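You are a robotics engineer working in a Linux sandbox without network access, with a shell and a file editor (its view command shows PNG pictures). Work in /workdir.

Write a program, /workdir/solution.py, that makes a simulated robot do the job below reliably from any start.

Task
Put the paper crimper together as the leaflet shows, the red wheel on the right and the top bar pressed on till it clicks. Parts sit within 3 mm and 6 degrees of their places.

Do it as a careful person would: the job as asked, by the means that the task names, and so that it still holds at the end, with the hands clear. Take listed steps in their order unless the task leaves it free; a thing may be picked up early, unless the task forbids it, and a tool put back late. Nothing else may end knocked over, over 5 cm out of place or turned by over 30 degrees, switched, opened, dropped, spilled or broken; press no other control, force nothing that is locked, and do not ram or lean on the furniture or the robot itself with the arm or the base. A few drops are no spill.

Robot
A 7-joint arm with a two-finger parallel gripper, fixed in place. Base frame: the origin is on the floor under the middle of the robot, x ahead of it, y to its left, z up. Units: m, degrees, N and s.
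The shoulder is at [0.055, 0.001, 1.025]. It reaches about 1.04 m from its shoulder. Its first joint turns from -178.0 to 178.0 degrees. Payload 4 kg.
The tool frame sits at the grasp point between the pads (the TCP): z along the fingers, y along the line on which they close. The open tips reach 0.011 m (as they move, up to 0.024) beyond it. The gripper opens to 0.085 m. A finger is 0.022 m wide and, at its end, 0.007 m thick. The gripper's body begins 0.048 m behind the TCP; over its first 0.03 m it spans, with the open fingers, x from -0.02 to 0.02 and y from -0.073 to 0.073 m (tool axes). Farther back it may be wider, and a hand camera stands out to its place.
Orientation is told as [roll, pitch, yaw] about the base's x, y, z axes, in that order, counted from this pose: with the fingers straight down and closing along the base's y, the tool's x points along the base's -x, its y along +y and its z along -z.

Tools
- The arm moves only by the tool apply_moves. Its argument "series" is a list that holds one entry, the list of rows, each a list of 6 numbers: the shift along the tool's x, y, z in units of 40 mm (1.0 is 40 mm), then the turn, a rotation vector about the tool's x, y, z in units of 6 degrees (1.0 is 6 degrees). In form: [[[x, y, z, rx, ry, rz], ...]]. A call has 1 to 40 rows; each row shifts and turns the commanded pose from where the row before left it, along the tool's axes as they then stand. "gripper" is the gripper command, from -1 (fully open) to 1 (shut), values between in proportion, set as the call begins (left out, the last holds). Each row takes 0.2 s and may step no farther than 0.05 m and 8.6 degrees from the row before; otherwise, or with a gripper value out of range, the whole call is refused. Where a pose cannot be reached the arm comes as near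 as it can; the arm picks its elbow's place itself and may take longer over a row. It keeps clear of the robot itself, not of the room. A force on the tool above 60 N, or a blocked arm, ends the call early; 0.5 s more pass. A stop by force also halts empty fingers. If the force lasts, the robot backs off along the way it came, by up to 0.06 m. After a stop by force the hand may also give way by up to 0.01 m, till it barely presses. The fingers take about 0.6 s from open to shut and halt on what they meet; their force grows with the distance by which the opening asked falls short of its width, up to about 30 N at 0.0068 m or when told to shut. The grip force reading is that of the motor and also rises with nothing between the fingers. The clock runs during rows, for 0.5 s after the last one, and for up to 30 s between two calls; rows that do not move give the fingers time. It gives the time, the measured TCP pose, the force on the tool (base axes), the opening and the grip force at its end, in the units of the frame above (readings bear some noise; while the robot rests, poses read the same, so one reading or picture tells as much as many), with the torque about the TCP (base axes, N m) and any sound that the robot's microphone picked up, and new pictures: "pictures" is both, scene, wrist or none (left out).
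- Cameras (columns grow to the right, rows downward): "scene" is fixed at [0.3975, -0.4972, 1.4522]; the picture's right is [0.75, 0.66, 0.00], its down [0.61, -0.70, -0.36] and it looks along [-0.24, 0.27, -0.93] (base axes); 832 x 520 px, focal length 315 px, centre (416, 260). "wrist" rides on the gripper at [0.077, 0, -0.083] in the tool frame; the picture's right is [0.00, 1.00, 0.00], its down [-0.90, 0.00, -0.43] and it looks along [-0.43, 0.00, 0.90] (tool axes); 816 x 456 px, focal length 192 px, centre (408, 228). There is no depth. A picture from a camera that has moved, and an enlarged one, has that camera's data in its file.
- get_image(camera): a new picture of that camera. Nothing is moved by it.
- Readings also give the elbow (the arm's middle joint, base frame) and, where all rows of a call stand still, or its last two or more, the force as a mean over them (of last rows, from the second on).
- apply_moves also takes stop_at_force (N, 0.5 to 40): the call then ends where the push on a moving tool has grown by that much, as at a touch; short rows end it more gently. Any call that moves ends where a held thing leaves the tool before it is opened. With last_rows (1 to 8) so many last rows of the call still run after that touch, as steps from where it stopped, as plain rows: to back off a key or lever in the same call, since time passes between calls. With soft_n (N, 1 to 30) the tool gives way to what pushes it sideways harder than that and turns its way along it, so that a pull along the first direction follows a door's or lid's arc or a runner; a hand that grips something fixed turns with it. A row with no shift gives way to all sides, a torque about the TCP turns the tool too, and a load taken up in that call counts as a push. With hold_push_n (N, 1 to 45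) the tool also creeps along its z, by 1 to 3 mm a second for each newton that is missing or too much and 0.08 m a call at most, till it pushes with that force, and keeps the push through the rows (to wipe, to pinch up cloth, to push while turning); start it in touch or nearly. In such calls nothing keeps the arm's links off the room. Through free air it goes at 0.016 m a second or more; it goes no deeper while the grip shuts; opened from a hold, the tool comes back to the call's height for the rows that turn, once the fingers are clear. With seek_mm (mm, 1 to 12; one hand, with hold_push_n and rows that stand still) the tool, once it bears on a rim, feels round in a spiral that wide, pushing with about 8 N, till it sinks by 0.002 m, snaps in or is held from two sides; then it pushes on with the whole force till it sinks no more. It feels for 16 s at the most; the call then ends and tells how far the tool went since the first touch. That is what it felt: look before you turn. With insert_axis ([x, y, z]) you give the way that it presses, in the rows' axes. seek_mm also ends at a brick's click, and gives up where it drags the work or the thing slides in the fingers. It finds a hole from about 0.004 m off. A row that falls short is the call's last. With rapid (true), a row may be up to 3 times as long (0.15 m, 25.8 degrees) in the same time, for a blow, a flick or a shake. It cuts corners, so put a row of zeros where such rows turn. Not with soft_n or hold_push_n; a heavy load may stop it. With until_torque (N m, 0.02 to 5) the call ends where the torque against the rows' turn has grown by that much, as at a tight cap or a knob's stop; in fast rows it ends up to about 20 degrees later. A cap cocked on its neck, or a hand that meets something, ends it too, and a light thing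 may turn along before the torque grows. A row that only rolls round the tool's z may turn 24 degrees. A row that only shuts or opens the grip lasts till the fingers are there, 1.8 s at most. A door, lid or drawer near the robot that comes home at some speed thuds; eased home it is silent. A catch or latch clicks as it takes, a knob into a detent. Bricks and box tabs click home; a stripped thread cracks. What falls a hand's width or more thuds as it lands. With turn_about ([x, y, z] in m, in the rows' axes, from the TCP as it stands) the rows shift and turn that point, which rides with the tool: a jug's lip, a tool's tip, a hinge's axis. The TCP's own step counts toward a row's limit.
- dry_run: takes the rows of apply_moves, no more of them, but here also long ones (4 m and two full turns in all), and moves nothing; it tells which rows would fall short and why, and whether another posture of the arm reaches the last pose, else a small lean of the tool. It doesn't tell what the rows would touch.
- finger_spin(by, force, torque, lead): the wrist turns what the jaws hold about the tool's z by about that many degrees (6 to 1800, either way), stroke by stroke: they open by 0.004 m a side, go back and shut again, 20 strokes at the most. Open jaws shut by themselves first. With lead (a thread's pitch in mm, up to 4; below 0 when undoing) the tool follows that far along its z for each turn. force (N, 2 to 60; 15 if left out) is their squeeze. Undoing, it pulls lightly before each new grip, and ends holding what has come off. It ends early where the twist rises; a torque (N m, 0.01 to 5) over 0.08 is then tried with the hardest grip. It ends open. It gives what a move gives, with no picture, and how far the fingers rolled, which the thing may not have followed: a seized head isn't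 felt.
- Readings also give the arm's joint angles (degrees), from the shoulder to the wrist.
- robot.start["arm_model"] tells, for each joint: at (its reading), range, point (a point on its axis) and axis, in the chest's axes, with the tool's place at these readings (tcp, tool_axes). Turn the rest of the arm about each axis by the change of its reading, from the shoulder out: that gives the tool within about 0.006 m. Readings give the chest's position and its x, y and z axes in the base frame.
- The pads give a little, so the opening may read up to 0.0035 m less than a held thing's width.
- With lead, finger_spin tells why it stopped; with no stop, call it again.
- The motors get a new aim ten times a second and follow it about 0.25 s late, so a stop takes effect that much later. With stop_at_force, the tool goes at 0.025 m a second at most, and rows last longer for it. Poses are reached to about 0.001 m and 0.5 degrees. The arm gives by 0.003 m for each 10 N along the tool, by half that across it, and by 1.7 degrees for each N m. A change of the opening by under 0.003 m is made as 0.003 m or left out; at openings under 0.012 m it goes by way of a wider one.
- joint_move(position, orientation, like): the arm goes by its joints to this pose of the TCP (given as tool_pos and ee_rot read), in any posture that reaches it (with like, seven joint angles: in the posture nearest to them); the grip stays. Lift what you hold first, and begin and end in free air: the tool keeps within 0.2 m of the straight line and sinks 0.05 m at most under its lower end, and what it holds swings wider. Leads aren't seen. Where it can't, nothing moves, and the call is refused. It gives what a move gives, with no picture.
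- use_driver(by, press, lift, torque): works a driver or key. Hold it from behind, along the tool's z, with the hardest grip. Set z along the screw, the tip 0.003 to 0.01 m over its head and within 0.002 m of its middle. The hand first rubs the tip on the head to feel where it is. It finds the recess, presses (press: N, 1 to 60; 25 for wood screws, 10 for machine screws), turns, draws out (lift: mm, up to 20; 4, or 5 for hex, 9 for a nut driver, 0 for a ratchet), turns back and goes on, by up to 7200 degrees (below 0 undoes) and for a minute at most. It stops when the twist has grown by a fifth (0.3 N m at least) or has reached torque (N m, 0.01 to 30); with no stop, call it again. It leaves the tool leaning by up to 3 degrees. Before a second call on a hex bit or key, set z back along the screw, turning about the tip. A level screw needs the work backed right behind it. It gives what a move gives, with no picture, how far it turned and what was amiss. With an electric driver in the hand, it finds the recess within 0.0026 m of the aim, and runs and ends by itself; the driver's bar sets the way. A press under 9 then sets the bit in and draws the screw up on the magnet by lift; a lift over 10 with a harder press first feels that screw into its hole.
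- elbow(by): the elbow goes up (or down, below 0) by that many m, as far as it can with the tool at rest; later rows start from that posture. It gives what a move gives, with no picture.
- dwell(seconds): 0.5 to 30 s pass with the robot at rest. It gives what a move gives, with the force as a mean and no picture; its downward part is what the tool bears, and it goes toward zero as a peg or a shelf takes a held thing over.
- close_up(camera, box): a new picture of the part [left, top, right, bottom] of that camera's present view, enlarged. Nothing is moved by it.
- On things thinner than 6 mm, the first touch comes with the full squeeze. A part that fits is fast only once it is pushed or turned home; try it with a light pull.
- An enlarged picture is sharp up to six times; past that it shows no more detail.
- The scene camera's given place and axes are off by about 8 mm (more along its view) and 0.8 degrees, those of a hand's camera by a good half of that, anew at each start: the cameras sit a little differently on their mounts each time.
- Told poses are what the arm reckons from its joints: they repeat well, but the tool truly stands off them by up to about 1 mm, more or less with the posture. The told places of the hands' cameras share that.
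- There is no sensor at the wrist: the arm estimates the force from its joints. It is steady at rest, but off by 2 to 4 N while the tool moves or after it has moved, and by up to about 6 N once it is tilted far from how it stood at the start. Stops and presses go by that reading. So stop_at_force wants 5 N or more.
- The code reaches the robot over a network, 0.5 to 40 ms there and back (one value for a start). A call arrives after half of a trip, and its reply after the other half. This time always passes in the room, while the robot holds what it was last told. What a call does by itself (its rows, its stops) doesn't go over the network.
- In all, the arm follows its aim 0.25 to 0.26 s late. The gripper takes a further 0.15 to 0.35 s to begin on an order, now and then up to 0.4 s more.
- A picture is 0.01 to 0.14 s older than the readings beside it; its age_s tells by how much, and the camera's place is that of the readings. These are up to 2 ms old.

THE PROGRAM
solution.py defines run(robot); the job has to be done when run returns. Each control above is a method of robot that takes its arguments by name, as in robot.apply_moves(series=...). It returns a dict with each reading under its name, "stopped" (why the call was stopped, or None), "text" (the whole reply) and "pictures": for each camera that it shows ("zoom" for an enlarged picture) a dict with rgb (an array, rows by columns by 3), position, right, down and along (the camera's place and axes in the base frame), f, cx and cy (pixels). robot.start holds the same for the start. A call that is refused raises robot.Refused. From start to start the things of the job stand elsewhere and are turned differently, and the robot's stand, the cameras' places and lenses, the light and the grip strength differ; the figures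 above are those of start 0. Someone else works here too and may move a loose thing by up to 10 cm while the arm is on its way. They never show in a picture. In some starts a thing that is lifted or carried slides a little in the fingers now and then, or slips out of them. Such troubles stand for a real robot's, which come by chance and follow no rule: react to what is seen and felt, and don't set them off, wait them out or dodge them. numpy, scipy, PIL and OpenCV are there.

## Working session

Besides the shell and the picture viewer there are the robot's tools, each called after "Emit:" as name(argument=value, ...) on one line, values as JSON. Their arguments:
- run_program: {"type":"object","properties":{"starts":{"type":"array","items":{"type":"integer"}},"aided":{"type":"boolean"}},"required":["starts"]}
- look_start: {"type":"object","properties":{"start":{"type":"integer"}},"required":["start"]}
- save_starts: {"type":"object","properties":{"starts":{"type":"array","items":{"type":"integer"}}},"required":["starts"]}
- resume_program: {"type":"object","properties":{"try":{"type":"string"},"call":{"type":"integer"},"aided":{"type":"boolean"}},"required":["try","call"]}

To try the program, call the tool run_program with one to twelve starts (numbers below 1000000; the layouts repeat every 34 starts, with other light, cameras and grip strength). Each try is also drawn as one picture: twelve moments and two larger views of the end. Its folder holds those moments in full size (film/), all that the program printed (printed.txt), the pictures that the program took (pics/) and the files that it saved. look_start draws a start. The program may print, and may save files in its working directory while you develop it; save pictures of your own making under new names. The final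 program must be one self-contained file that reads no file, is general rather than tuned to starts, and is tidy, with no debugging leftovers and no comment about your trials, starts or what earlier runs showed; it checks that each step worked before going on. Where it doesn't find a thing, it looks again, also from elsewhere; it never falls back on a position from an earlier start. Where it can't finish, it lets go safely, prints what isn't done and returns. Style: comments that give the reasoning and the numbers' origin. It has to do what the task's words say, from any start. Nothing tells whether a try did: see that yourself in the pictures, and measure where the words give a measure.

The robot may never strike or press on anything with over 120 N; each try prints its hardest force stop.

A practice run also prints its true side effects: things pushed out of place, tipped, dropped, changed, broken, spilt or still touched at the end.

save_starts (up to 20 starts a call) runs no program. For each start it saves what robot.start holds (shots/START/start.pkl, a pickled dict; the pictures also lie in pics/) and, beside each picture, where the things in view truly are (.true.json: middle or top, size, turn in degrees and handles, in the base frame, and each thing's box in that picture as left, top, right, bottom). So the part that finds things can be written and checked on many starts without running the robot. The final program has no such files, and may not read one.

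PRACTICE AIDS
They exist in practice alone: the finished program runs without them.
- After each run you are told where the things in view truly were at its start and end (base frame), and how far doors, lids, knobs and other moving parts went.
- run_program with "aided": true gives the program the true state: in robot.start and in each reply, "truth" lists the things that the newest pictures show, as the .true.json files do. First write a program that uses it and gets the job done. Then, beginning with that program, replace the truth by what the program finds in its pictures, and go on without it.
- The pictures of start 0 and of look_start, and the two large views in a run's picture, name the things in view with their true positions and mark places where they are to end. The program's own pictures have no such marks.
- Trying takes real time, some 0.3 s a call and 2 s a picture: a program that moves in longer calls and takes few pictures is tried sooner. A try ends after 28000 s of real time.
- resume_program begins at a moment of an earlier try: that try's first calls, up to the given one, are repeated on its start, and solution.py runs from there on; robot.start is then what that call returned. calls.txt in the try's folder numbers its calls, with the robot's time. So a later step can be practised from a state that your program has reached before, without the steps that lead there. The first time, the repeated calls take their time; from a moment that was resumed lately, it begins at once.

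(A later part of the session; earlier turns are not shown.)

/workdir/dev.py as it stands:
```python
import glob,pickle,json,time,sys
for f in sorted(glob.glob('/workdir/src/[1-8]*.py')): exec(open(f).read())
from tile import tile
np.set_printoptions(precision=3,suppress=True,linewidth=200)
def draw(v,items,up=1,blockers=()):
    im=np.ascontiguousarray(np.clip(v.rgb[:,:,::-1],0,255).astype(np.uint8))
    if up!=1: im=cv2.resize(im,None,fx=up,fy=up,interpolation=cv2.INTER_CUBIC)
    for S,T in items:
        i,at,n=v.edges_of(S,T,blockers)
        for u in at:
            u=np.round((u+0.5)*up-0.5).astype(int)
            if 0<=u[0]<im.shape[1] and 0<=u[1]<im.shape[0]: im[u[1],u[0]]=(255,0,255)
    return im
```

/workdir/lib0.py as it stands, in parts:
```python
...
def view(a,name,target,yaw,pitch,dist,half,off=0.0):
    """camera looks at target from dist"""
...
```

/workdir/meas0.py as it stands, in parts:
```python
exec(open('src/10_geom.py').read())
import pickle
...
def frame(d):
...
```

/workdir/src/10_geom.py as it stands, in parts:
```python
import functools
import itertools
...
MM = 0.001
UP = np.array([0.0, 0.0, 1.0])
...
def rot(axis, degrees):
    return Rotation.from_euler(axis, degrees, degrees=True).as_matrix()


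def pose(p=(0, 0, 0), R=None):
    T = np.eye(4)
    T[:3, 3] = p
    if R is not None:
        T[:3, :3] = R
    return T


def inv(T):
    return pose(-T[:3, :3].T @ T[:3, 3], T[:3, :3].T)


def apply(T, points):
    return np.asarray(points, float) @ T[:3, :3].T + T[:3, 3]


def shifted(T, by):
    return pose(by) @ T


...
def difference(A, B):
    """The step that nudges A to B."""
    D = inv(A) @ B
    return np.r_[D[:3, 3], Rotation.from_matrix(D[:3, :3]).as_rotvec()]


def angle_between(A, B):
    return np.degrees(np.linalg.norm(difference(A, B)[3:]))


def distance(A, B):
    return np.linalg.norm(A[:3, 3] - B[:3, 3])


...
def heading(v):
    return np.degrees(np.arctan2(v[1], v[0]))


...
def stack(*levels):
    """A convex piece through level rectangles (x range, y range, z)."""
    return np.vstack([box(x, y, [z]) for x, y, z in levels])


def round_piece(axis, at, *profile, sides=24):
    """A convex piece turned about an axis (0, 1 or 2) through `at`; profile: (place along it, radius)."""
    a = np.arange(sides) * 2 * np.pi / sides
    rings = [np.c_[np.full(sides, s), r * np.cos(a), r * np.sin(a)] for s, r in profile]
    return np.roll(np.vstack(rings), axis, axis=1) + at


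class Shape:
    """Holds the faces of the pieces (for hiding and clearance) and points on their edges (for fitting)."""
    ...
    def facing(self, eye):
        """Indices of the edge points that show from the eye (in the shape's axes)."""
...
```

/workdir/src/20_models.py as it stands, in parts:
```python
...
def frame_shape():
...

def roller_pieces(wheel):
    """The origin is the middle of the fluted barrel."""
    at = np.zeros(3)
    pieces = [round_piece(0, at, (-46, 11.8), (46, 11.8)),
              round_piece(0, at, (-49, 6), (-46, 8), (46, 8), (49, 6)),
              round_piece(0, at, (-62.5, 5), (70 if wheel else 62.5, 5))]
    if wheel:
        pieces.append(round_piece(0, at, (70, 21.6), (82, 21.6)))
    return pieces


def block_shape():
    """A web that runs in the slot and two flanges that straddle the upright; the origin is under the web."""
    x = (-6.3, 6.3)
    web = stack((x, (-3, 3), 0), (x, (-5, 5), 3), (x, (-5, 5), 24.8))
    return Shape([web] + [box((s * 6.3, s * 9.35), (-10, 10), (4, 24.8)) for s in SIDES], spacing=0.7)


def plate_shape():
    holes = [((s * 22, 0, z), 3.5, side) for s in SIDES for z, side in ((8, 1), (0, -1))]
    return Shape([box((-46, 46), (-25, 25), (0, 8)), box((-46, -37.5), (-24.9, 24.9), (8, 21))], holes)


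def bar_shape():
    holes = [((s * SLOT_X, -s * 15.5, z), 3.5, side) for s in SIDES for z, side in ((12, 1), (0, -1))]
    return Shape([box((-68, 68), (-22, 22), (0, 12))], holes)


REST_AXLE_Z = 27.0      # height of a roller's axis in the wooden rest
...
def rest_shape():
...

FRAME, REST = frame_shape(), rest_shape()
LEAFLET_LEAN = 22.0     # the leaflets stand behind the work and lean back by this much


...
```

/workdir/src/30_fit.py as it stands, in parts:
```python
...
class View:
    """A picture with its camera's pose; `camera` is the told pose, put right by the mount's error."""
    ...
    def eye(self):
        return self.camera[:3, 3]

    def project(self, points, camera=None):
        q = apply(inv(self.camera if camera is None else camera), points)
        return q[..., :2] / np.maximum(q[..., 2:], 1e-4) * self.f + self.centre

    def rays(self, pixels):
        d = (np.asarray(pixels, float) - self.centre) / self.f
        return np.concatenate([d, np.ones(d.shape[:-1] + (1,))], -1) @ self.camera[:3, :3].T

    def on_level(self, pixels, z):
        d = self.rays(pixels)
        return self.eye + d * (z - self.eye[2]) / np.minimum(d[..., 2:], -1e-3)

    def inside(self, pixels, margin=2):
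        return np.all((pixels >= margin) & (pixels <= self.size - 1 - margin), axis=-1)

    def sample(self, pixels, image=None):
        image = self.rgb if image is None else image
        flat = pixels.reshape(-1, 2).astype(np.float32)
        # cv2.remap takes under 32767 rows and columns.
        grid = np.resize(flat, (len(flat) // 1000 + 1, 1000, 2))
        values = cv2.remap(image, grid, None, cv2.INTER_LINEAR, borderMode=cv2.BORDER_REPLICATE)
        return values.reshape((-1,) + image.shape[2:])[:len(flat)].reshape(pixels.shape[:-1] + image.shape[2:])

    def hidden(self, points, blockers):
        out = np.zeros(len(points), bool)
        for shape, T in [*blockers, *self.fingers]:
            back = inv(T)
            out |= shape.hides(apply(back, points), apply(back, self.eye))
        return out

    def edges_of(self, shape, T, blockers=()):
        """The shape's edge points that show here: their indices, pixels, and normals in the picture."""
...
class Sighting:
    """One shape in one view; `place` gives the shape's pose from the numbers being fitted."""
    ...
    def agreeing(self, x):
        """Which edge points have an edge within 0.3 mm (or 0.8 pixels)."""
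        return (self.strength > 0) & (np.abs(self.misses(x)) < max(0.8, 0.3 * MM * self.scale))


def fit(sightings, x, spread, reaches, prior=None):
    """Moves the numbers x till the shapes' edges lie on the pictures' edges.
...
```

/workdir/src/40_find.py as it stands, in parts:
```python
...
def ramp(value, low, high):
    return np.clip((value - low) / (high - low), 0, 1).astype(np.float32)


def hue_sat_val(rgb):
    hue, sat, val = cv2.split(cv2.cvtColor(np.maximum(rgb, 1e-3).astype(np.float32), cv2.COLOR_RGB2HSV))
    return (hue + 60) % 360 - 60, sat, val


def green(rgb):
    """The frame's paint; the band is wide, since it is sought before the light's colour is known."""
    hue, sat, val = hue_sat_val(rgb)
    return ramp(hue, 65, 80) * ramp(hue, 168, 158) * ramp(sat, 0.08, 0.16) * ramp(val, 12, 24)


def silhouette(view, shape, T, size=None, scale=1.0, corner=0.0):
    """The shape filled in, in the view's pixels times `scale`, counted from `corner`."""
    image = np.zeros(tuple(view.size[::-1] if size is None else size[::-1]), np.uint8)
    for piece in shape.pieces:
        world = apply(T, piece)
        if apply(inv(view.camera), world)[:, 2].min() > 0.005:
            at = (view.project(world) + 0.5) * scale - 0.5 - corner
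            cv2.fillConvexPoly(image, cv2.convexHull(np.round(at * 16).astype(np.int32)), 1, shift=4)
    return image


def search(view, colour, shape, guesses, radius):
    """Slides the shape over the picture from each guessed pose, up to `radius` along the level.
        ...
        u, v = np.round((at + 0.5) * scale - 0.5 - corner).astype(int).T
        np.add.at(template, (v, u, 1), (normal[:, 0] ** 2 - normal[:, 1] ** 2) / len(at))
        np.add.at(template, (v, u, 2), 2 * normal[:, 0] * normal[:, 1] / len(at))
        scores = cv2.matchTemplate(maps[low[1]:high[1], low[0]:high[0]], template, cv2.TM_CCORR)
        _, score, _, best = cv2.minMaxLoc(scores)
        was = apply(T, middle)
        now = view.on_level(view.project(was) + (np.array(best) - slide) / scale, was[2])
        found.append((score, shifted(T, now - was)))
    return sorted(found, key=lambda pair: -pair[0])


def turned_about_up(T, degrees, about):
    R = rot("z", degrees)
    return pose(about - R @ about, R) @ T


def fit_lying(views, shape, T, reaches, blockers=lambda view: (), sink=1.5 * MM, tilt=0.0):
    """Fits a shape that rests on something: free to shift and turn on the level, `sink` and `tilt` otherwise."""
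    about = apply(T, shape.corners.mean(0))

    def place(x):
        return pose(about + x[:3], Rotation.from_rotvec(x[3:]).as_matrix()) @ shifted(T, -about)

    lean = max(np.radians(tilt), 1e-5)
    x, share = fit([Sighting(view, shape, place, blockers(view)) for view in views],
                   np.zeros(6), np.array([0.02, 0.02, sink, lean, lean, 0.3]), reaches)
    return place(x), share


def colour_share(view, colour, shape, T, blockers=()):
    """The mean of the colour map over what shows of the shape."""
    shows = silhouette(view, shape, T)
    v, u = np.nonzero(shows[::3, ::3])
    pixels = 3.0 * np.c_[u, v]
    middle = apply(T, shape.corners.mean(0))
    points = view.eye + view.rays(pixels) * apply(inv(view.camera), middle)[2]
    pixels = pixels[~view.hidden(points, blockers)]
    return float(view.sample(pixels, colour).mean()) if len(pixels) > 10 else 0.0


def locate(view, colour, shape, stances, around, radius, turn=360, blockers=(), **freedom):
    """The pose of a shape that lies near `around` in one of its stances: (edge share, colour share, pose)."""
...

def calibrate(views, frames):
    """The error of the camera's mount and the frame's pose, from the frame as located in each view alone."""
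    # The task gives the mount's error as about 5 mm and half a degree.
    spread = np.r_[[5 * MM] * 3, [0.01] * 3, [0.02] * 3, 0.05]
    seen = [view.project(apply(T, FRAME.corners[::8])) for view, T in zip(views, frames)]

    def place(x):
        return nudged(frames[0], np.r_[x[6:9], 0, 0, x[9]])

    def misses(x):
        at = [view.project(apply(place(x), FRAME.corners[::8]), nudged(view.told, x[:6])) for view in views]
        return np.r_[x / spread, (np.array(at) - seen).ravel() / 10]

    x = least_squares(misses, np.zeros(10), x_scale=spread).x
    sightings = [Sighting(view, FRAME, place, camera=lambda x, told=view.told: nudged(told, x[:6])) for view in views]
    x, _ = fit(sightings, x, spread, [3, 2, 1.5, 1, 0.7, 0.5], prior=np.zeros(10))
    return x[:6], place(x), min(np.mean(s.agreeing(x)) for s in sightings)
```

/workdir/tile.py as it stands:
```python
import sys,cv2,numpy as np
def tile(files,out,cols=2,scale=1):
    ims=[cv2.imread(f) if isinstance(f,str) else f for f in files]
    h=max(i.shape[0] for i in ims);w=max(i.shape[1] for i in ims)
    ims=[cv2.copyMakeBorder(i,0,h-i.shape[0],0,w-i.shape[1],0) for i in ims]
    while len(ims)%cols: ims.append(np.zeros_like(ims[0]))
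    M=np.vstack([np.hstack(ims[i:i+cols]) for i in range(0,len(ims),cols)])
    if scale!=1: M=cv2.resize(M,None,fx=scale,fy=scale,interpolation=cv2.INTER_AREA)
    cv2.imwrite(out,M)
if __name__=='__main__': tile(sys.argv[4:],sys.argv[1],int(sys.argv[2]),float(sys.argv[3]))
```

```bash
cd /workdir; export OMP_NUM_THREADS=1
cat > t2.py <<'E'
exec(open('dev.py').read())
out={}
for s in range(12):
    d=pickle.load(open(f'runs/010_start{s}/data.pkl','rb'))
    mk=lambda k,m=np.zeros(6):View(d[k][0],m,d[k][1],d[k][2])
    N=['f0','c0','c1','c2','zL','zR'];L={}
    for k in N:
        v=mk(k);L[k]=locate(v,green(v.rgb),FRAME,[d['TF']],apply(d['TF'],FRAME.corners.mean(0)),0.025,turn=1,sink=0.01,tilt=1)
    for names in (N,['f0','c0','c2','zL','zR']):
        F=[L[k][2] for k in names];F[0]=pose(F[0][:3,3],rot('z',heading(F[0][:3,0])))
        x,TF,sh=calibrate([mk(k) for k in names],F)
        print(s,x[:3]*1000,np.degrees(x[3:6]),TF[:3,3]*1000,round(heading(TF[:3,0]),2),round(sh,2))
        if names is N:
            r=[]
            for k in N:
                T,sh=fit_lying([mk(k,x)],FRAME,TF,[3,2,1,.7,.5],sink=.003);r.append(str(np.round(np.r_[difference(TF,T)[:3]*1000,np.degrees(difference(TF,T)[5])],1)))
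            print('     ',*r)
        out.setdefault(s,(x[:6],TF))
pickle.dump(out,open('cal.pkl','wb'))
E
python t2.py
```

```text
0 [ 0.717 -0.732 -3.948] [-0.279  0.352  0.214] [ 467.597 -524.391  738.859] -135.06 0.24
      [ 0.2  0.1  0.1 -0. ] [ 0.1  0.1 -0.1  0. ] [-0.7  0.4 -0.4  0.1] [ 0.  0.  0. -0.] [ 0.1  0.  -0.4 -0. ] [-0.  -0.1 -0.2 -0. ]
0 [ 0.585 -1.18  -3.439] [-0.319  0.376  0.234] [ 467.566 -524.464  738.185] -135.08 0.68
1 [2.62  3.563 0.853] [ 0.14  -0.147 -0.03 ] [594.889 326.224 739.722] -45.01 0.69
      [-0.2 -0.1  0.3  0. ] [ 0.1  0.1  0.2 -0. ] [-0.   0.  -0.1 -0. ] [ 0.1 -0.   0.1 -0. ] [ 0.1  0.  -0.1 -0. ] [ 0.1 -0.   0.2 -0. ]
1 [2.403 3.389 0.939] [ 0.119 -0.109 -0.001] [594.995 326.149 739.673] -45.04 0.71
2 [-2.914 -5.229 -8.108] [ 0.572 -0.328  0.205] [488.608 361.981 739.739] -44.91 0.47
      [ 0.1 -0.1  0.4  0. ] [ 0.1  0.1 -0.1 -0.1] [-0.   0.  -0.1  0. ] [ 0.6 -0.1 -0.1 -0. ] [ 0.3  0.1 -0.4 -0. ] [-0.  -0.1  0.1 -0. ]
2 [-3.378 -5.703 -6.563] [ 0.567 -0.236  0.277] [488.845 361.717 738.152] -44.99 0.65
3 [ 0.336 -5.267 -0.683] [-0.25   0.021 -0.408] [538.543 453.359 739.677] -0.0 0.56
      [-0.4 -0.3 -0.5  0.2] [ 0.  -0.3 -0.4  0.1] [ 0.1 -0.   0.1  0. ] [-0.1  0.1 -0.   0.1] [-0.2 -0.   0.1  0.1] [-0.3  0.3 -0.5  0.1]
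3 [ 0.843 -4.198 -2.601] [-0.185 -0.05  -0.464] [538.416 453.267 741.61 ] 0.12 0.74
4 [-1.496  6.441  4.055] [-0.192 -0.189  0.264] [525.082 397.053 739.467] -45.02 0.69
      [-0.1  0.   0.4  0. ] [ 0.  0.  0. -0.] [-0.  0.  0. -0.] [ 0.1 -0.  -0.1 -0. ] [ 0.2 -0.1 -0.2 -0. ] [-0.  -0.1 -0.  -0. ]
4 [-1.565  5.838  5.052] [-0.233 -0.18   0.272] [525.112 397.033 738.376] -45.04 0.71
5 [ 3.611 -5.192 -4.357] [ 0.12  -0.456  0.002] [666.53  397.963 741.077] -45.05 0.26
      [ 0.3 -0.1  0.2  0.1] [-0.1 -0.   0.2 -0. ] [-1.  -0.1 -0.1  0.2] [-0.  0. -0. -0.] [-0.4 -0.  -0.1  0.1] [ 0.1 -0.  -0.4  0.1]
5 [ 3.679 -4.992 -4.644] [ 0.136 -0.476  0.003] [666.537 397.947 741.405] -45.07 0.65
6 [5.282 3.89  7.059] [ 0.562  0.376 -0.231] [489.651 432.688 739.6  ] -44.99 0.66
      [ 0.1 -0.1  0.5 -0. ] [-0.1 -0.   0.2 -0. ] [-0.   0.  -0.1  0. ] [ 0.1  0.   0.2 -0. ] [-0.1 -0.1  0.2  0. ] [-0.  -0.1  0.  -0. ]
6 [5.12  4.171 6.41 ] [ 0.554  0.391 -0.226] [489.536 432.641 740.428] -45.0 0.67
7 [-1.464 -0.737  3.621] [ 0.442 -0.132  0.087] [631.118 362.098 739.702] -44.95 0.63
      [-0.2 -0.   0.5  0.1] [-0. -0.  0. -0.] [ 0.   0.1 -0.2  0. ] [ 0.  -0.   0.1 -0. ] [ 0.2 -0.  -0.2 -0. ] [-0.3  0.1 -0.   0. ]
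7 [-1.513 -1.118  4.194] [ 0.403 -0.114  0.075] [631.089 362.107 739.204] -44.93 0.67
8 [ 2.457  4.52  -6.242] [-0.489 -0.202  0.319] [595.639 397.489 739.917] -45.01 0.72
      [-0.2 -0.2 -0.   0. ] [ 0.  -0.  -0.2 -0. ] [ 0. -0. -0. -0.] [0.  0.  0.2 0. ] [ 0.2  0.1 -0.2  0. ] [-0.1  0.1 -0.1  0. ]
8 [ 2.499  4.734 -6.546] [-0.47  -0.21   0.318] [595.624 397.5   740.271] -45.0 0.73
9 [ 1.763  2.624 -0.754] [-0.718 -0.378  0.053] [631.234 432.424 739.028] -45.05 0.71
      [-0.1 -0.  -0.1  0.1] [ 0.1 -0.  -0.2  0. ] [ 0.  -0.1  0.2 -0.1] [-0.   0.  -0.1  0. ] [ 0.   0.  -0.3 -0. ] [-0.1  0.1 -0.1  0. ]
9 [ 1.803  2.847 -1.252] [-0.711 -0.382  0.05 ] [631.216 432.432 739.448] -45.02 0.71
10 [1.921 2.321 4.49 ] [ 0.139  0.02  -1.13 ] [595.341 398.314 739.117] -44.86 0.64
      [ 0.3  0.1  0.4 -0.1] [-0.1 -0.  -0.  -0. ] [-0. -0.  0.  0.] [-0.  -0.1  0.1 -0. ] [-0.   0.1  0.   0. ] [ 0.4 -0.1  0.1 -0. ]
10 [1.791 3.858 2.31 ] [ 0.122 -0.032 -0.905] [595.329 397.564 741.771] -45.12 0.63
11 [-0.857  1.938  5.652] [ 0.12  -0.197 -0.307] [489.468 503.213 738.981] -44.89 0.5
      [-0.  -0.5  0.1  0. ] [-0.1 -0.   0.2 -0.1] [-0.1  0.1 -0.4  0. ] [ 0.1  0.1  0.2 -0. ] [-0.  -0.1  0.1 -0. ] [-0.  -0.1  0.  -0. ]
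11 [-1.238  3.103  2.589] [ 0.102 -0.181 -0.291] [489.047 503.144 742.431] -44.92 0.56
```

```bash
cd /workdir; export OMP_NUM_THREADS=1
cat >> dev.py <<'E'
def truth(s):
    out={}
    for f in glob.glob(f'/workdir/shots/{s%34}/pics/*.true.json'):
        for t in json.load(open(f))['things']: out[(t['name'],tuple(t['centre']))]=t
    return list(out.values())
E
cat > t3.py <<'E'
exec(open('dev.py').read())
cal=pickle.load(open('cal.pkl','rb'))
for s in range(12):
    d=pickle.load(open(f'runs/010_start{s}/data.pkl','rb'));m,TF=cal[s]
    V=[View(d[k][0],m,d[k][1],d[k][2]) for k in ('zL','zR')]
    v=V[1];g=np.stack(np.meshgrid(np.arange(-.2,.2,.005),np.arange(-.15,.05,.005),[0]),-1).reshape(-1,3)
    px=v.project(apply(TF,g));px=px[v.inside(px)];c=v.sample(px);c=c[green(c[None])[0]==0]
    w=np.median(c/c.mean(1,keepdims=True),0);tv=np.median(c.mean(1));o=[]
    for t in truth(s):
        if t['name'] in('bearing block','feed plate','top bar','plain fluted roller'):
            p=np.array(t['centre']);p[2]=t['foot_top_z'][1] if t['name']!='feed plate' else .748
            for v in V:
                px=v.project(p)
                if v.inside(px,10) and not v.hidden(p[None],[(FRAME,TF)])[0]:
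                    c=v.sample(px+np.stack(np.meshgrid(range(-3,4),range(-3,4)),-1)).mean((0,1))/w
                    h,sa,va=[float(a) for a in np.ravel(hue_sat_val(c[None,None]))];o.append(f"{t['name'][:3]} {h:.0f} {sa:.2f} {va/tv:.2f}")
    print(s,w,int(tv),' | '.join(sorted(o)))
E
python t3.py
```

```text
0 [1.082 0.995 0.922] 132 bea 43 0.63 1.69 | bea 44 0.61 1.69 | fee 32 0.39 1.22 | fee 32 0.41 1.19 | pla 22 0.03 1.10 | top 20 0.04 0.39
1 [1.059 1.008 0.934] 144 bea 40 0.71 1.03 | bea 54 0.45 1.66 | bea 57 0.42 1.66 | fee 32 0.38 1.28 | fee 32 0.43 1.09 | pla 31 0.05 1.09 | top -51 0.02 0.54
2 [1.091 1.005 0.905] 171 bea 40 0.70 0.97 | bea 41 0.68 1.13 | bea 42 0.67 1.09 | bea 42 0.67 1.16 | fee 32 0.41 1.06 | pla 24 0.04 0.99 | top -51 0.01 0.48
3 [1.049 0.999 0.952] 149 bea 41 0.68 1.33 | bea 43 0.61 1.49 | fee 32 0.40 1.23 | fee 33 0.42 1.07 | pla 13 0.03 1.13 | top 18 0.05 0.38
4 [1.067 1.019 0.914] 137 bea 40 0.70 1.11 | bea 41 0.70 1.14 | bea 43 0.64 1.59 | bea 64 0.29 1.74 | fee 32 0.40 1.25 | pla -51 0.01 1.45 | top 263 0.02 0.57
5 [1.093 1.006 0.9  ] 157 bea 50 0.53 1.48 | bea 56 0.51 1.48 | fee 32 0.39 1.33 | fee 33 0.41 1.14 | pla 15 0.04 1.24 | top -6 0.02 0.43
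6 [1.045 1.001 0.955] 110 bea 42 0.67 1.50 | bea 43 0.64 1.67 | bea 44 0.63 1.67 | fee 32 0.41 1.16 | pla -15 0.01 1.41 | top 286 0.02 0.59
7 [1.084 0.998 0.918] 148 bea 41 0.67 1.27 | bea 41 0.70 1.24 | bea 56 0.43 1.57 | fee 33 0.41 1.06 | pla 217 0.04 1.32 | top 258 0.02 0.53
8 [1.061 1.002 0.939] 139 bea 40 0.71 0.89 | bea 42 0.67 1.25 | bea 73 0.26 1.82 | fee 30 0.43 0.95 | pla 28 0.05 0.93 | top -48 0.01 0.50 | top 285 0.01 0.53
9 [1.086 1.008 0.907] 167 bea 39 0.71 1.00 | bea 41 0.69 1.02 | bea 63 0.37 1.42 | bea 65 0.35 1.44 | fee 32 0.40 1.08 | pla 270 0.01 1.14 | top -35 0.02 0.53 | top -38 0.02 0.58
10 [1.102 1.009 0.89 ] 151 bea 40 0.71 1.09 | bea 42 0.68 1.24 | bea 86 0.20 1.67 | fee 30 0.44 0.91 | pla 29 0.09 0.88 | top -13 0.02 0.40 | top 298 0.02 0.58
11 [1.103 1.001 0.896] 142 bea 41 0.69 1.18 | bea 41 0.71 1.05 | bea 42 0.66 1.47 | bea 51 0.48 1.61 | fee 32 0.40 1.25 | fee 33 0.38 1.40 | pla 217 0.04 1.40 | top 274 0.02 0.55
```

```bash
cd /workdir; export OMP_NUM_THREADS=1
cat > t4.py <<'E'
exec(open('dev.py').read())
cal=pickle.load(open('cal.pkl','rb'))
def colour_maps(view, white, per_metre):
    hue, sat, val = hue_sat_val(view.rgb / white)
    grey = ramp(sat, 0.25, 0.15)
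    table = np.median(val[grey > 0.5])
    glare = ramp(view.rgb[..., 0], 235, 250)
    ripple = np.abs(val / cv2.GaussianBlur(val, (0, 0), 1.5 * MM * per_metre) - 1)
    return {
        "brass": ramp(hue, 35, 38.5) * ramp(hue, 100, 90) * np.maximum(ramp(sat, 0.4, 0.55), glare * ramp(sat, 0.08, 0.16)),
        "wood": ramp(hue, 5, 12) * ramp(hue, 38.5, 35) * ramp(sat, 0.2, 0.3),
        "red": ramp(hue, 14, 9) * ramp(hue, -25, -15) * ramp(sat, 0.35, 0.5),
        "black": grey * ramp(val / table, 0.85, 0.6),
        "steel": grey * ramp(cv2.GaussianBlur(grey * ramp(ripple, 0.01, 0.04), (0, 0), 2 * MM * per_metre), 0.25, 0.55)}
ims=[]
for s,k in ((0,'zL'),(6,'zR'),(11,'zL'),(9,'zL')):
    d=pickle.load(open(f'runs/010_start{s}/data.pkl','rb'));m,TF=cal[s]
    v=View(d[k][0],m,d[k][1],d[k][2]);g=np.stack(np.meshgrid(np.arange(-.2,.2,.005),np.arange(-.15,.05,.005),[0]),-1).reshape(-1,3)
    px=v.project(apply(TF,g));px=px[v.inside(px)];c=v.sample(px);c=c[green(c[None])[0]==0]
    w=np.median(c/c.mean(1,keepdims=True),0)
    M=colour_maps(v,w,v.f/(v.eye[2]-.75))
    ims+=[(255*np.dstack([M['black'],M['brass'],M['red']])).astype(np.uint8),(255*np.dstack([M['steel'],M['steel'],M['wood']])).astype(np.uint8)]
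tile(ims,'v/m.png',2,0.8)
E
python t4.py
```

```text
(no output)
```

View /workdir/v/m.png

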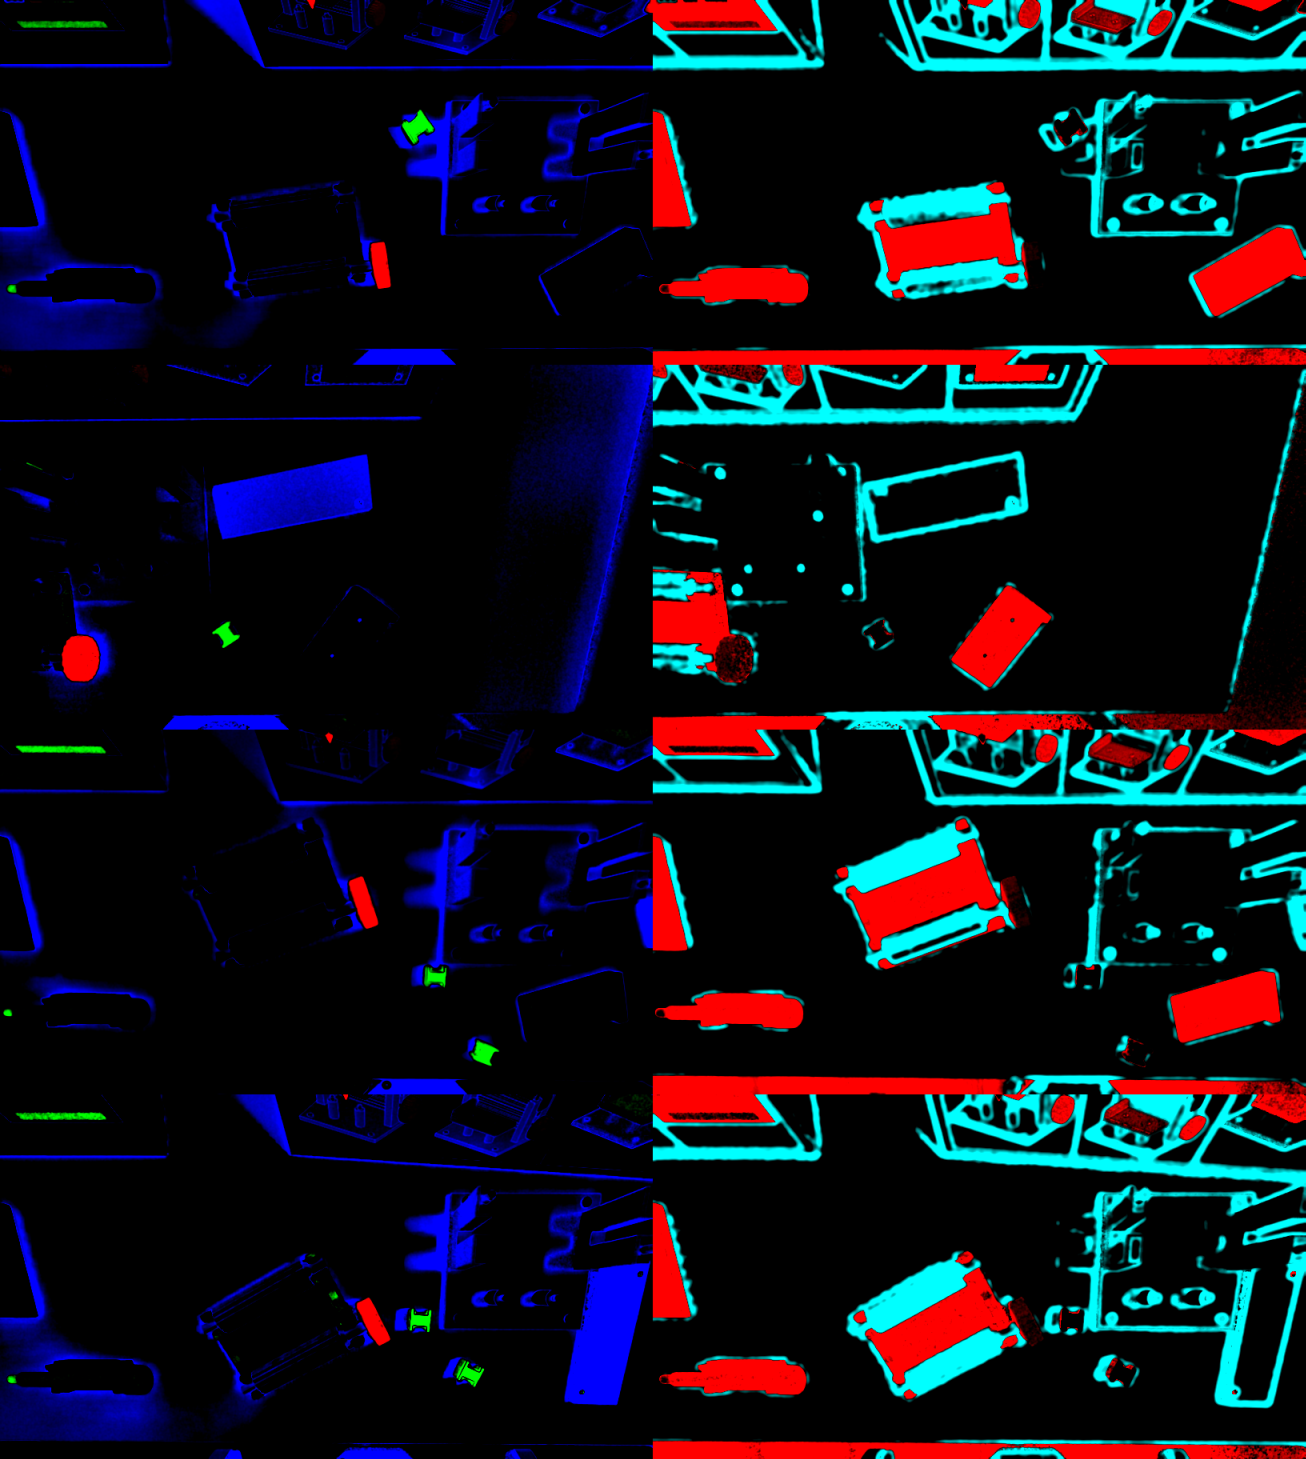

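```bash
cd /workdir; export OMP_NUM_THREADS=1
python - <<'E'
s=open('src/20_models.py').read()
s=s.replace('''def roller_pieces(wheel):''','''def roller_shape(wheel):''').replace('''        pieces.append(round_piece(0, at, (70, 21.6), (82, 21.6)))
    return pieces''','''        pieces.append(round_piece(0, at, (70, 21.6), (82, 21.6)))
    return Shape(pieces)''')
s=s.replace('''FRAME, REST = frame_shape(), rest_shape()
LEAFLET_LEAN = 22.0     # the leaflets stand behind the work and lean back by this much
''','''class Kind:
    """A kind of loose thing.

    colours:  the colour maps that cover it; the first one shows its `mark` (a point, and a width in mm).
    stances:  how it can lie, as poses over the table's top; the usual one first.
    pinches:  (closing axis, middle between the pads, width, how far the tips go past that middle), in mm.
    twofold:  whether half a turn about its z leaves it the same.
    """

    def __init__(self, name, shape, colours, mark, stances, pinches=(), twofold=False, count=1):
        self.name, self.shape, self.colours, self.pinches = name, shape, colours, pinches
        self.mark, self.mark_width = np.array(mark[0]) * MM, mark[1] * MM
        self.twofold, self.count = twofold, count
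        self.stances = [T if T.shape == (4, 4) else pose(-UP * (shape.corners @ T[2]).min(), T) for T in stances]


LEVEL, IN_REST = np.eye(3), pose((0, 0, REST_AXLE_Z * MM))
ACROSS_BARREL = [(1, (x, 0, 0), 23.6, 10) for x in (0, -15, 15)]

# On the table the wheel, 10 mm higher than the barrel and 120 mm from its far end, tilts its roller by 4.7 degrees.
RED_ROLLER = Kind("red-wheeled roller", roller_shape(True), ("red", "steel"), ((76, 0, 0), 12),
                  [IN_REST, rot("y", -4.7)], ACROSS_BARREL)
PLAIN_ROLLER = Kind("plain roller", roller_shape(False), ("steel",), ((0, 0, 0), 22),
                    [IN_REST, LEVEL], ACROSS_BARREL, twofold=True)
REST = Kind("roller rest", rest_shape(), ("wood",), ((0, 0, 4), 50), [LEVEL], twofold=True)
# Upside down the plate lies on its fence, 13 mm high and 83 mm from the far end: 9 degrees.
PLATE = Kind("feed plate", plate_shape(), ("wood",), ((0, 0, 8), 45),
             [LEVEL, rot("y", 9) @ rot("x", 180), rot("x", 90), rot("x", -90), rot("y", -90)],
             [(0, (-41.75, 0, 14.5), 8.5, 4.5), (1, (-10, 0, 4), 50, 2)])
BLOCK = Kind("bearing block", block_shape(), ("brass",), ((0, 0, 12), 16),
             [LEVEL, rot("x", 180), rot("x", 90), rot("y", 90)],
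             [(0, (0, 0, 14.4), 18.7, 2), (1, (0, 0, 14.4), 20, 2)], twofold=True, count=2)
BAR = Kind("top bar", bar_shape(), ("black",), ((0, 0, 12), 40), [LEVEL, rot("x", 180), rot("x", 90)],
           [(1, (x, 0, 6), 44, 4) for x in (0, -20, 20)], twofold=True)
# Things are sought in this order, and each is masked out before the next: the later ones look like the earlier.
KINDS = (RED_ROLLER, PLAIN_ROLLER, REST, PLATE, BLOCK, BAR)

FRAME = frame_shape()
LEAFLET_LEAN = 22.0     # the leaflets stand behind the work and lean back by this much
''')
open('src/20_models.py','w').write(s)

s=open('src/40_find.py').read()
s=s.replace('''def silhouette(''','''def colour_maps(view, white, level):
    """Maps from 0 to 1 of the kit's materials, with the light's colour (`white`) taken out.

    Brass has a hue of 39 to 45 degrees, more where glare clips the red; the woods have 15 to 33.
    The bar is 0.4 to 0.6 times as bright as the table. Steel is as grey as the table, but the flutes ripple.
    """
    hue, sat, val = hue_sat_val(view.rgb / white)
    per_metre = view.f / (view.eye[2] - level)
    grey = ramp(sat, 0.25, 0.15)
    table = np.percentile(val[grey >= grey.mean()], 60)
    glare = ramp(view.rgb[..., 0], 235, 250) * ramp(sat, 0.08, 0.16)
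    shaded_brass = ramp(hue, 26, 30) * ramp(sat, 0.62, 0.7)
    ripple = grey * ramp(np.abs(val / cv2.GaussianBlur(val, (0, 0), 1.5 * MM * per_metre) - 1), 0.01, 0.04)
    return {"brass": np.maximum(ramp(hue, 35, 38.5) * np.maximum(ramp(sat, 0.4, 0.55), glare), shaded_brass) * ramp(hue, 100, 90),
            "wood": ramp(hue, 8, 13) * ramp(hue, 38.5, 35) * ramp(sat, 0.2, 0.3),
            "red": ramp(hue, 14, 9) * ramp(hue, -25, -15) * ramp(sat, 0.35, 0.5),
            "black": grey * ramp(val / table, 0.85, 0.6),
            "steel": grey * ramp(cv2.GaussianBlur(ripple, (0, 0), 2 * MM * per_metre), 0.25, 0.55)}


def peaks(image, size, apart, count):
    """The pixels (column, row) where a square of that size is fullest, and at least a third full."""
    mean = ndimage.uniform_filter(image, max(3, int(size)))
    # The wider mean picks the middle of a patch that is full all over.
    merit = np.where(mean > 0.33, mean + ndimage.uniform_filter(image, max(3, int(2 * size))), 0)
    found = []
    while len(found) < count and merit.max() > 0:
        at = np.unravel_index(merit.argmax(), merit.shape)[::-1]
        found.append(np.array(at, float))
        cv2.circle(merit, tuple(map(int, at)), int(apart), 0, -1)
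    return found


def silhouette(''')
a=s.index('def colour_share');b=s.index('def calibrate')
s=s[:a]+'''Find = collections.namedtuple("Find", "merit edges colour seen pose")


def appraise(view, colour, shape, T, edges, blockers):
    """Adds to the share of edges that agree how much of the shape shows, and how much of that has its colour."""
    v, u = np.nonzero(silhouette(view, shape, T)[::3, ::3])
    pixels = 3.0 * np.c_[u, v]
    depth = apply(inv(view.camera) @ T, shape.corners.mean(0))[2]
    pixels = pixels[~view.hidden(view.eye + view.rays(pixels) * depth, blockers)]
    coloured = float(view.sample(pixels, colour).mean()) if len(pixels) > 10 else 0.0
    seen = len(view.edges_of(shape, T, blockers)[0]) / max(1, len(shape.facing(apply(inv(T), view.eye))))
    return Find(edges + 0.5 * coloured + 0.3 * seen, edges, coloured, seen, T)


def spun(stances, mark, at, turn):
    """Poses in these stances, every 6 degrees round the upright, with the point `mark` over `at`."""
    poses = [turned_about_up(T, yaw, np.zeros(3)) for T in stances for yaw in range(0, turn, 6)]
    return [shifted(T, (at - apply(T, mark)) * (1, 1, 0)) for T in poses]


def locate(view, colour, shape, guesses, radius, blockers=(), **freedom):
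    """The best Find of a shape within `radius` of the guessed poses, or None."""
    ranked = search(view, colour, shape, guesses, radius)
    size = np.linalg.norm(np.ptp(shape.corners, axis=0)) / MM
    tried, finds = [], []
    for score, T in ranked:
        if len(tried) == 4 or score < 0.7 * ranked[0][0]:
            break
        if all(angle_between(T, other) > 15 or abs(T[2, 3] - other[2, 3]) > 5 * MM for other in tried):
            tried.append(T)
            T, edges = fit_lying([view], shape, T, [max(2, size / 25), max(1.5, size / 50), 1, 0.6], blockers, **freedom)
            finds.append(appraise(view, colour, shape, T, edges, blockers))
    return max(finds, key=lambda find: find.merit, default=None)


'''+s[b:]
s=s.replace("blockers=lambda view: (), sink","blockers=(), sink").replace("Sighting(view, shape, place, blockers(view))","Sighting(view, shape, place, blockers)")
s=s.replace("    x, _ = fit(sightings, x, spread, [3, 2, 1.5, 1, 0.7, 0.5], prior=np.zeros(10))\n    return x[:6], place(x), min(np.mean(s.agreeing(x)) for s in sightings)","    x, edges = fit(sightings, x, spread, [3, 2, 1.5, 1, 0.7, 0.5], prior=np.zeros(10))\n    return x[:6], place(x), edges")
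s=s.replace("    return sorted(found, key=lambda pair: -pair[0])","    return sorted(found, key=lambda pair: -pair[0])")
open('src/40_find.py','w').write(s)
s=open('src/10_geom.py').read()
s=s.replace("import functools","import collections\nimport functools")
open('src/10_geom.py','w').write(s)
E
cat > t5.py <<'E'
exec(open('dev.py').read())
cal=pickle.load(open('cal.pkl','rb'))
def straight_edge(view, frame, start, end):
    x=np.arange(-0.2,0.2,0.002); y=np.arange(start,end,np.sign(end-start)*0.001)
    best=[]
    for yaw in np.arange(-10,10.1,0.5):
        T=turned_about_up(frame,yaw,frame[:3,3])
        px=view.project(apply(T,np.stack([*np.meshgrid(x,y),np.zeros((len(y),len(x)))],-1)))
        c=np.log(view.sample(px)+5)
        step=np.where(view.inside(px[4:])&view.inside(px[:-4]),np.linalg.norm(c[4:]-c[:-4],axis=2),0)
        best.append(np.percentile(step,50,axis=1))
    return np.array(best),y[2:-2]
names={'red-wheeled roller':'red-wheeled roller','plain roller':'plain fluted roller'}
ims=[]
for s in map(int,sys.argv[1:]):
    d=pickle.load(open(f'runs/010_start{s}/data.pkl','rb'));m,TF=cal[s]
    V=[View(d[k][0],m,d[k][1],d[k][2]) for k in ('zL','zR')]
    v=V[1];g=np.stack(np.meshgrid(np.arange(-.2,.2,.005),np.arange(-.15,.05,.005),[0]),-1).reshape(-1,3)
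    px=v.project(apply(TF,g));px=px[v.inside(px)];c=v.sample(px);c=c[green(c[None])[0]==0]
    w=np.median(c/c.mean(1,keepdims=True),0).astype(np.float32);z=TF[2,3]
    M=[colour_maps(v,w,z) for v in V];known=[(FRAME,TF)];t0=time.time();print('start',s)
    for kind in KINDS:
        F=[]
        for v,maps in zip(V,M):
            free=1-np.max([silhouette(v,S,T) for S,T in known[1:]+v.fingers],0)
            P=apply(inv(TF),v.on_level(np.stack(np.meshgrid(np.arange(v.size[0]),np.arange(v.size[1])),-1),z))
            on=(P[...,1]<0.06)&(P[...,1]>-0.2)
            ppm=v.f/(v.eye[2]-z)
            col=np.max([maps[c] for c in kind.colours],0)*free
            size=np.ptp(kind.shape.corners,axis=0).max()
            for p in peaks(maps[kind.colours[0]]*free*on,kind.mark_width*ppm,0.6*size*ppm,kind.count+2):
                st=[shifted(T,(0,0,z)) for T in kind.stances[:2 if 'roller' in kind.name else 1]]
                at=v.on_level(p,apply(st[0],kind.mark)[2])
                f=locate(v,col,kind.shape,spun(st,kind.mark,at,180 if kind.twofold else 360),max(0.01,0.25*size),known)
                if f: F.append(f)
        F.sort(key=lambda f:-f.merit);keep=[]
        for f in F:
            if all(distance(f.pose,g.pose)>0.018 for g in keep): keep.append(f)
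        o=[]
        for f in keep[:kind.count+1]:
            c=apply(f.pose,(kind.shape.corners.min(0)+kind.shape.corners.max(0))/2)
            e=min([(np.array(t['centre'])-c)*1000 for t in truth(s) if t['name']==names.get(kind.name,kind.name)],key=np.linalg.norm,default=np.zeros(3))
            o.append(f'{f.edges:.2f} {f.colour:.2f} {f.seen:.2f} {np.round(e,0).astype(int)}')
        print('  ',kind.name[:8],' | '.join(o))
        known+=[(kind.shape,f.pose) for f in keep[:kind.count]]
    print('  t',round(time.time()-t0,1))
    ims+=[draw(v,known) for v in V]
tile(ims[:4],'v/m.png',2,1)
E
python t5.py 0 1 2 3 4 5 6 7 8 9 10 11
```

```text
start 0
   red-whee 0.56 0.84 1.00 [0 0 0]
   plain ro 0.64 0.81 1.00 [ 1 -1  3] | 0.37 0.42 0.83 [ 81 136  16]
   roller r 0.67 0.91 0.72 [0 0 0] | 0.36 0.59 0.33 [0 0 0]
   feed pla 0.85 0.96 1.00 [ 1 -1  2] | 0.59 0.76 0.45 [-465 -333    1]
   bearing  0.89 0.73 1.00 [ 0  0 -1] | 0.55 0.68 1.00 [ 1 -1  0]
   top bar 0.99 0.99 1.00 [1 0 1] | 0.60 0.89 1.00 [ 15 -16   1]
  t 9.6
start 1
   red-whee 0.57 0.91 1.00 [ 4  2 11]
   plain ro 0.61 0.94 1.00 [ 4 -5 15] | 0.40 0.33 1.00 [-287  204    0]
   roller r 0.46 0.64 0.86 [3 1 0] | 0.29 0.54 0.76 [-109  279    1]
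   feed pla 0.98 0.97 1.00 [1 1 1] | 0.64 0.63 0.51 [ 292 -421    0]
   bearing  0.90 0.76 1.00 [ 0  0 -1] | 0.76 0.55 1.00 [ 1  0 -1]
   top bar 0.96 0.98 1.00 [1 1 1] | 0.31 0.35 0.84 [ 185 -107    0]
  t 8.3
start 2
   red-whee 0.48 0.90 1.00 [ 1  3 11]
   plain ro 0.37 0.93 1.00 [-1 -3 16] | 0.37 0.82 1.00 [ 10 -20  15]
   roller r 0.51 0.62 0.84 [3 2 1] | 0.26 0.72 0.32 [ 242 -210    0]
   feed pla 0.86 0.96 1.00 [1 0 0] | 0.56 0.68 0.58 [ 446 -546    0]
   bearing  0.95 0.79 1.00 [1 0 0] | 0.77 0.80 1.00 [ 1  0 -1]
   top bar 0.64 0.98 1.00 [ 3 -2  0] | 0.28 0.22 0.95 [ 200 -165    0]
  t 9.3
start 3
   red-whee 0.47 0.88 1.00 [ 2  3 12]
   plain ro 0.56 0.89 1.00 [12 -1 16] | 0.52 0.88 1.00 [2 0 1]
   roller r 0.61 0.64 0.85 [ 1 -1  1] | 0.39 0.59 0.57 [-306   85    0]
   feed pla 0.92 0.96 0.99 [ 0 -1  1] | 0.57 0.79 0.53 [ 569 -124    0]
   bearing  0.99 0.77 1.00 [ 1 -1 -2] | 0.87 0.75 1.00 [ 2 -1 -1]
   top bar 0.80 1.00 1.00 [ 2 -2  0] | 0.34 0.23 0.98 [325 -51  -1]
  t 8.0
start 4
   red-whee 0.50 0.89 1.00 [0 1 0]
   plain ro 0.59 0.85 1.00 [  6 -14  16] | 0.31 0.71 1.00 [-25  49  16]
   roller r 0.67 0.71 0.37 [0 0 0] | 0.24 0.50 0.92 [0 0 0]
   feed pla 0.76 0.96 1.00 [-1  1  3] | 0.60 0.65 0.54 [ 406 -518    0]
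   bearing  0.81 0.81 1.00 [0 1 0] | 0.79 0.77 1.00 [-1  0  0]
   top bar 0.64 0.97 1.00 [ 1 -1 -1] | 0.25 0.38 0.83 [ 199 -173    0]
  t 8.9
start 5
   red-whee 0.51 0.84 1.00 [ 2  2 10]
   plain ro 0.53 0.87 1.00 [ 1 -1  0] | 0.29 0.42 1.00 [-316  163   14]
   roller r 0.41 0.66 0.80 [0 0 0] | 0.43 0.62 0.35 [0 0 0]
   feed pla 0.86 0.97 1.00 [0 0 0] | 0.59 0.77 0.50 [ 316 -458   -2]
   bearing  0.78 0.72 1.00 [ 0 -1 -2] | 0.66 0.60 1.00 [ 0 -1 -2]
   top bar 0.93 0.99 1.00 [ 0  0 -1] | 0.66 0.86 0.96 [ 12 -18  -2]
  t 9.7
start 6
   red-whee 0.60 0.88 1.00 [0 0 0]
   plain ro 0.64 0.89 1.00 [ 2  0 16] | 0.42 0.82 1.00 [ 11 -11   1]
   roller r 0.78 0.80 0.35 [-1  1  0] | 0.18 0.43 0.99 [-219  268    0]
   feed pla 0.83 0.95 1.00 [0 0 0] | 0.42 0.74 1.00 [21  3  0]
   bearing  0.97 0.71 1.00 [-1  0  0] | 0.69 0.73 1.00 [ 0  0 -1]
   top bar 0.83 0.97 1.00 [-1  0  1] | 0.36 0.40 0.54 [ 532 -372    0]
  t 9.4
start 7
   red-whee 0.64 0.88 1.00 [-1  0 -1]
   plain ro 0.63 0.89 1.00 [ 0 -1  2] | 0.30 0.52 0.81 [-224  236    0]
   roller r 0.74 0.89 0.73 [0 0 0] | 0.36 0.54 0.34 [0 0 0]
   feed pla 0.91 0.95 1.00 [-1  0 -1] | 0.59 0.66 0.54 [ 432 -573    0]
   bearing  0.93 0.76 1.00 [0 0 0] | 0.91 0.65 1.00 [ 0 -1  0]
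   top bar 0.95 0.99 1.00 [ 0 -1  0] | 0.29 0.82 0.32 [18 13  0]
  t 8.1
start 8
   red-whee 0.52 0.92 1.00 [3 1 1]
   plain ro 0.60 0.97 1.00 [ 0 -7 16] | 0.30 0.51 0.96 [-133  301   15]
   roller r 0.66 0.82 0.66 [0 0 0] | 0.21 0.61 0.70 [0 0 0]
   feed pla 0.87 0.97 1.00 [0 0 1] | 0.61 0.73 0.43 [ 517 -536    0]
   bearing  0.94 0.62 1.00 [ 0  0 -1] | 0.84 0.80 1.00 [ 0 -1 -1]
   top bar 0.58 0.99 1.00 [1 2 0] | 0.21 0.68 1.00 [-145  261    0]
  t 9.1
start 9
   red-whee 0.53 0.90 1.00 [-1  0  0]
   plain ro 0.49 0.93 1.00 [0 0 1] | 0.37 0.41 1.00 [-327  187    1]
   roller r 0.67 0.91 0.65 [0 0 0] | 0.25 0.41 1.00 [0 0 0]
   feed pla 0.83 0.97 1.00 [-1  1  2] | 0.45 0.75 1.00 [20 -2  1]
   bearing  0.93 0.81 1.00 [0 0 1] | 0.82 0.77 1.00 [-1  0  0]
   top bar 0.92 0.98 0.86 [-1  0  1] | 0.65 0.95 0.74 [-16 -15   1]
  t 10.0
start 10
   red-whee 0.58 0.85 0.35 [ 0 -1  1] | 0.86 0.19 0.07 [-22  -9   1]
   plain ro 0.45 0.65 0.79 [  5 -20  16] | 0.38 0.56 0.93 [-14  -4  16]
   roller r 0.44 0.69 0.40 [0 0 0] | 0.38 0.57 0.39 [0 0 0]
   feed pla 0.42 0.93 0.32 [ 359 -384    1] | 0.29 0.74 0.75 [ 333 -379    0]
   bearing  0.82 0.83 1.00 [ 1 -1  0] | 0.80 0.64 1.00 [-1 -1  0]
   top bar 0.95 0.99 1.00 [-1 -1  1] | 0.34 0.64 0.51 [ 263 -180    1]
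  t 10.0
start 11
   red-whee 0.50 0.77 1.00 [1 0 1]
   plain ro 0.61 0.87 1.00 [ 0 -1  2] | 0.46 0.73 0.17 [-219  265    1]
   roller r 0.71 0.86 0.74 [0 0 0] | 0.21 0.42 0.97 [0 0 0]
   feed pla 0.84 0.96 1.00 [1 0 3] | 0.63 0.71 0.42 [ 316 -452    0]
   bearing  0.90 0.80 1.00 [0 1 1] | 0.78 0.78 1.00 [-1  0  0]
   top bar 0.91 0.99 1.00 [0 0 0] | 0.28 0.29 0.93 [ 165 -167    1]
  t 9.3
```

```bash
cd /workdir; export OMP_NUM_THREADS=1; ls runs/006_start3 runs/006_start3/pics | head -60; cat meas2.py | head -40
```

```text
runs/006_start3:
b0.pkl
b0.png
b0_s.pkl
b0_w.pkl
b0_w.png
b1.pkl
b1.png
b1_s.pkl
b1_w.pkl
b1_w.png
b2.pkl
b2.png
b2_s.pkl
b2_w.pkl
b2_w.png
calls.txt
f0.pkl
f0.png
f0_s.pkl
f0_w.pkl
f0_w.png
f1.pkl
f1.png
f1_s.pkl
f1_w.pkl
f1_w.png
f2.pkl
f2.png
f2_s.pkl
f2_w.pkl
f2_w.png
f3.pkl
f3.png
f3_s.pkl
f3_w.pkl
f3_w.png
f4.pkl
f4.png
f4_s.pkl
f4_w.pkl
f4_w.png
f5.pkl
f5.png
f5_s.pkl
f5_w.pkl
f5_w.png
f6.pkl
f6.png
f6_s.pkl
f6_w.pkl
f6_w.png
f7.pkl
f7.png
f7_s.pkl
f7_w.pkl
f7_w.png
film
film.png
p0.pkl
exec(open('dimfit.py').read())
m=pickle.load(open('x2.pkl','rb'))[:6]
def L(n): return View(pickle.load(open(f'runs/006_start3/{n}.pkl','rb')),m)
def go(build,D,free,names,x0,reaches=(2,1.5,1,.7,.5,.4,.4),zs=.002):
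    V=[L(n) for n in names]
    x=np.r_[x0,np.zeros(6*len(V))];x[3]=np.radians(x[3])
    spread=np.r_[.01,.01,zs,.1,np.tile([.0005]*3+[.001]*3,len(V))]
    place=lambda x,i:pose(x[:3],rot('z',np.degrees(x[3])))
    camera=lambda x,i:nudged(nudged(V[i].told,m),x[4+6*i:10+6*i])
    D,x=dimfit(build,D,[free[0]],V,place,camera,x,spread,reaches=(3,2,1.5,1),dsig=1e-3)
    D,x=dimfit(build,D,free,V,place,camera,x,spread,reaches=reaches[2:])
    print(D,x[:3]*1000,np.degrees(x[3]))
    S=build(D,0.4)
    return [draw(v,[(S,place(x,0))]) for v in V]
def block(d,sp):
    p=[stack(((-d['g'],d['g']),(-d['w']+d['tw'],d['w']-d['tw']),0),((-d['g'],d['g']),(-d['w'],d['w']),d['tz']),((-d['g'],d['g']),(-d['w'],d['w']),d['h']))]
    for s in(-1,1):
        y=(-d['y'],d['y'])
        p.append(stack((s*np.array([d['g']+d['tf'],d['x']]),y,0),(s*np.array([d['g'],d['x']]),y,d['tz2']),(s*np.array([d['g'],d['x']]),y,d['h'])))
    return Shape(p,spacing=sp)
ims=go(block,dict(g=6.3,w=5,tw=1.5,tz=3,h=25,x=9.3,y=10,tf=1.5,tz2=3),['g','w','tw','tz','h','x','tf','tz2'],['b0','b1','b2'],[.6455,.396,.739,-103])
def plate(d,sp):
    return Shape([box((-46,46),(-d['y'],d['y']),(0,d['t'])),box((d['f0'],d['f1']),(-d['fy'],d['fy']),(d['t'],d['h']))],holes=[((s*d['hx'],0,d['t']),d['r'],1) for s in(-1,1)],spacing=sp)
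ims+=go(plate,dict(y=25,t=8,f0=-46,f1=-38,fy=25,h=21,hx=22,r=3.4),['y','t','f0','f1','fy','h','hx','r'],['p0','p1','p2'],[.63,.307,.739,-26])
tile(ims,'v/a.png',2)
def bar(d,sp):
    return Shape([box((-68,68),(-d['y'],d['y']),(0,d['t']))],holes=[((s*d['hx'],-s*d['hy'],d['t']),d['r'],1) for s in(-1,1)],spacing=sp)
ims=go(bar,dict(y=22,t=12,hx=56,hy=15.5,r=3.4),['y','t','hx','hy','r'],['t0','t1'],[.816,.395,.739,-164])[:1]
def rest(d,sp):
    p=[box((-d['x1'],d['x1']),(-d['Y'],d['Y']),(0,d['b']))]
    for s in(-1,1):
        x=s*np.array([d['x0'],d['x1']])
        p.append(box(x,(-d['Y'],d['Y']),(d['b'],d['w'])))
        for t in(-1,1):
            for u in(-1,1):
                y=lambda a,b:t*d['c']+u*np.array([a,b])
                p.append(stack((x,y(d['s0'],d['s1']),d['w']),(x,y(d['s0'],d['s1']),d['h0']),(x,y(d['s2'],d['s1']),d['h'])))
    for t in(-1,1):
        at=(d['ox'],t*d['c'],27)
        p.append(round_piece(0,at,(-d['L'],d['R']),(d['L'],d['R'])))
```

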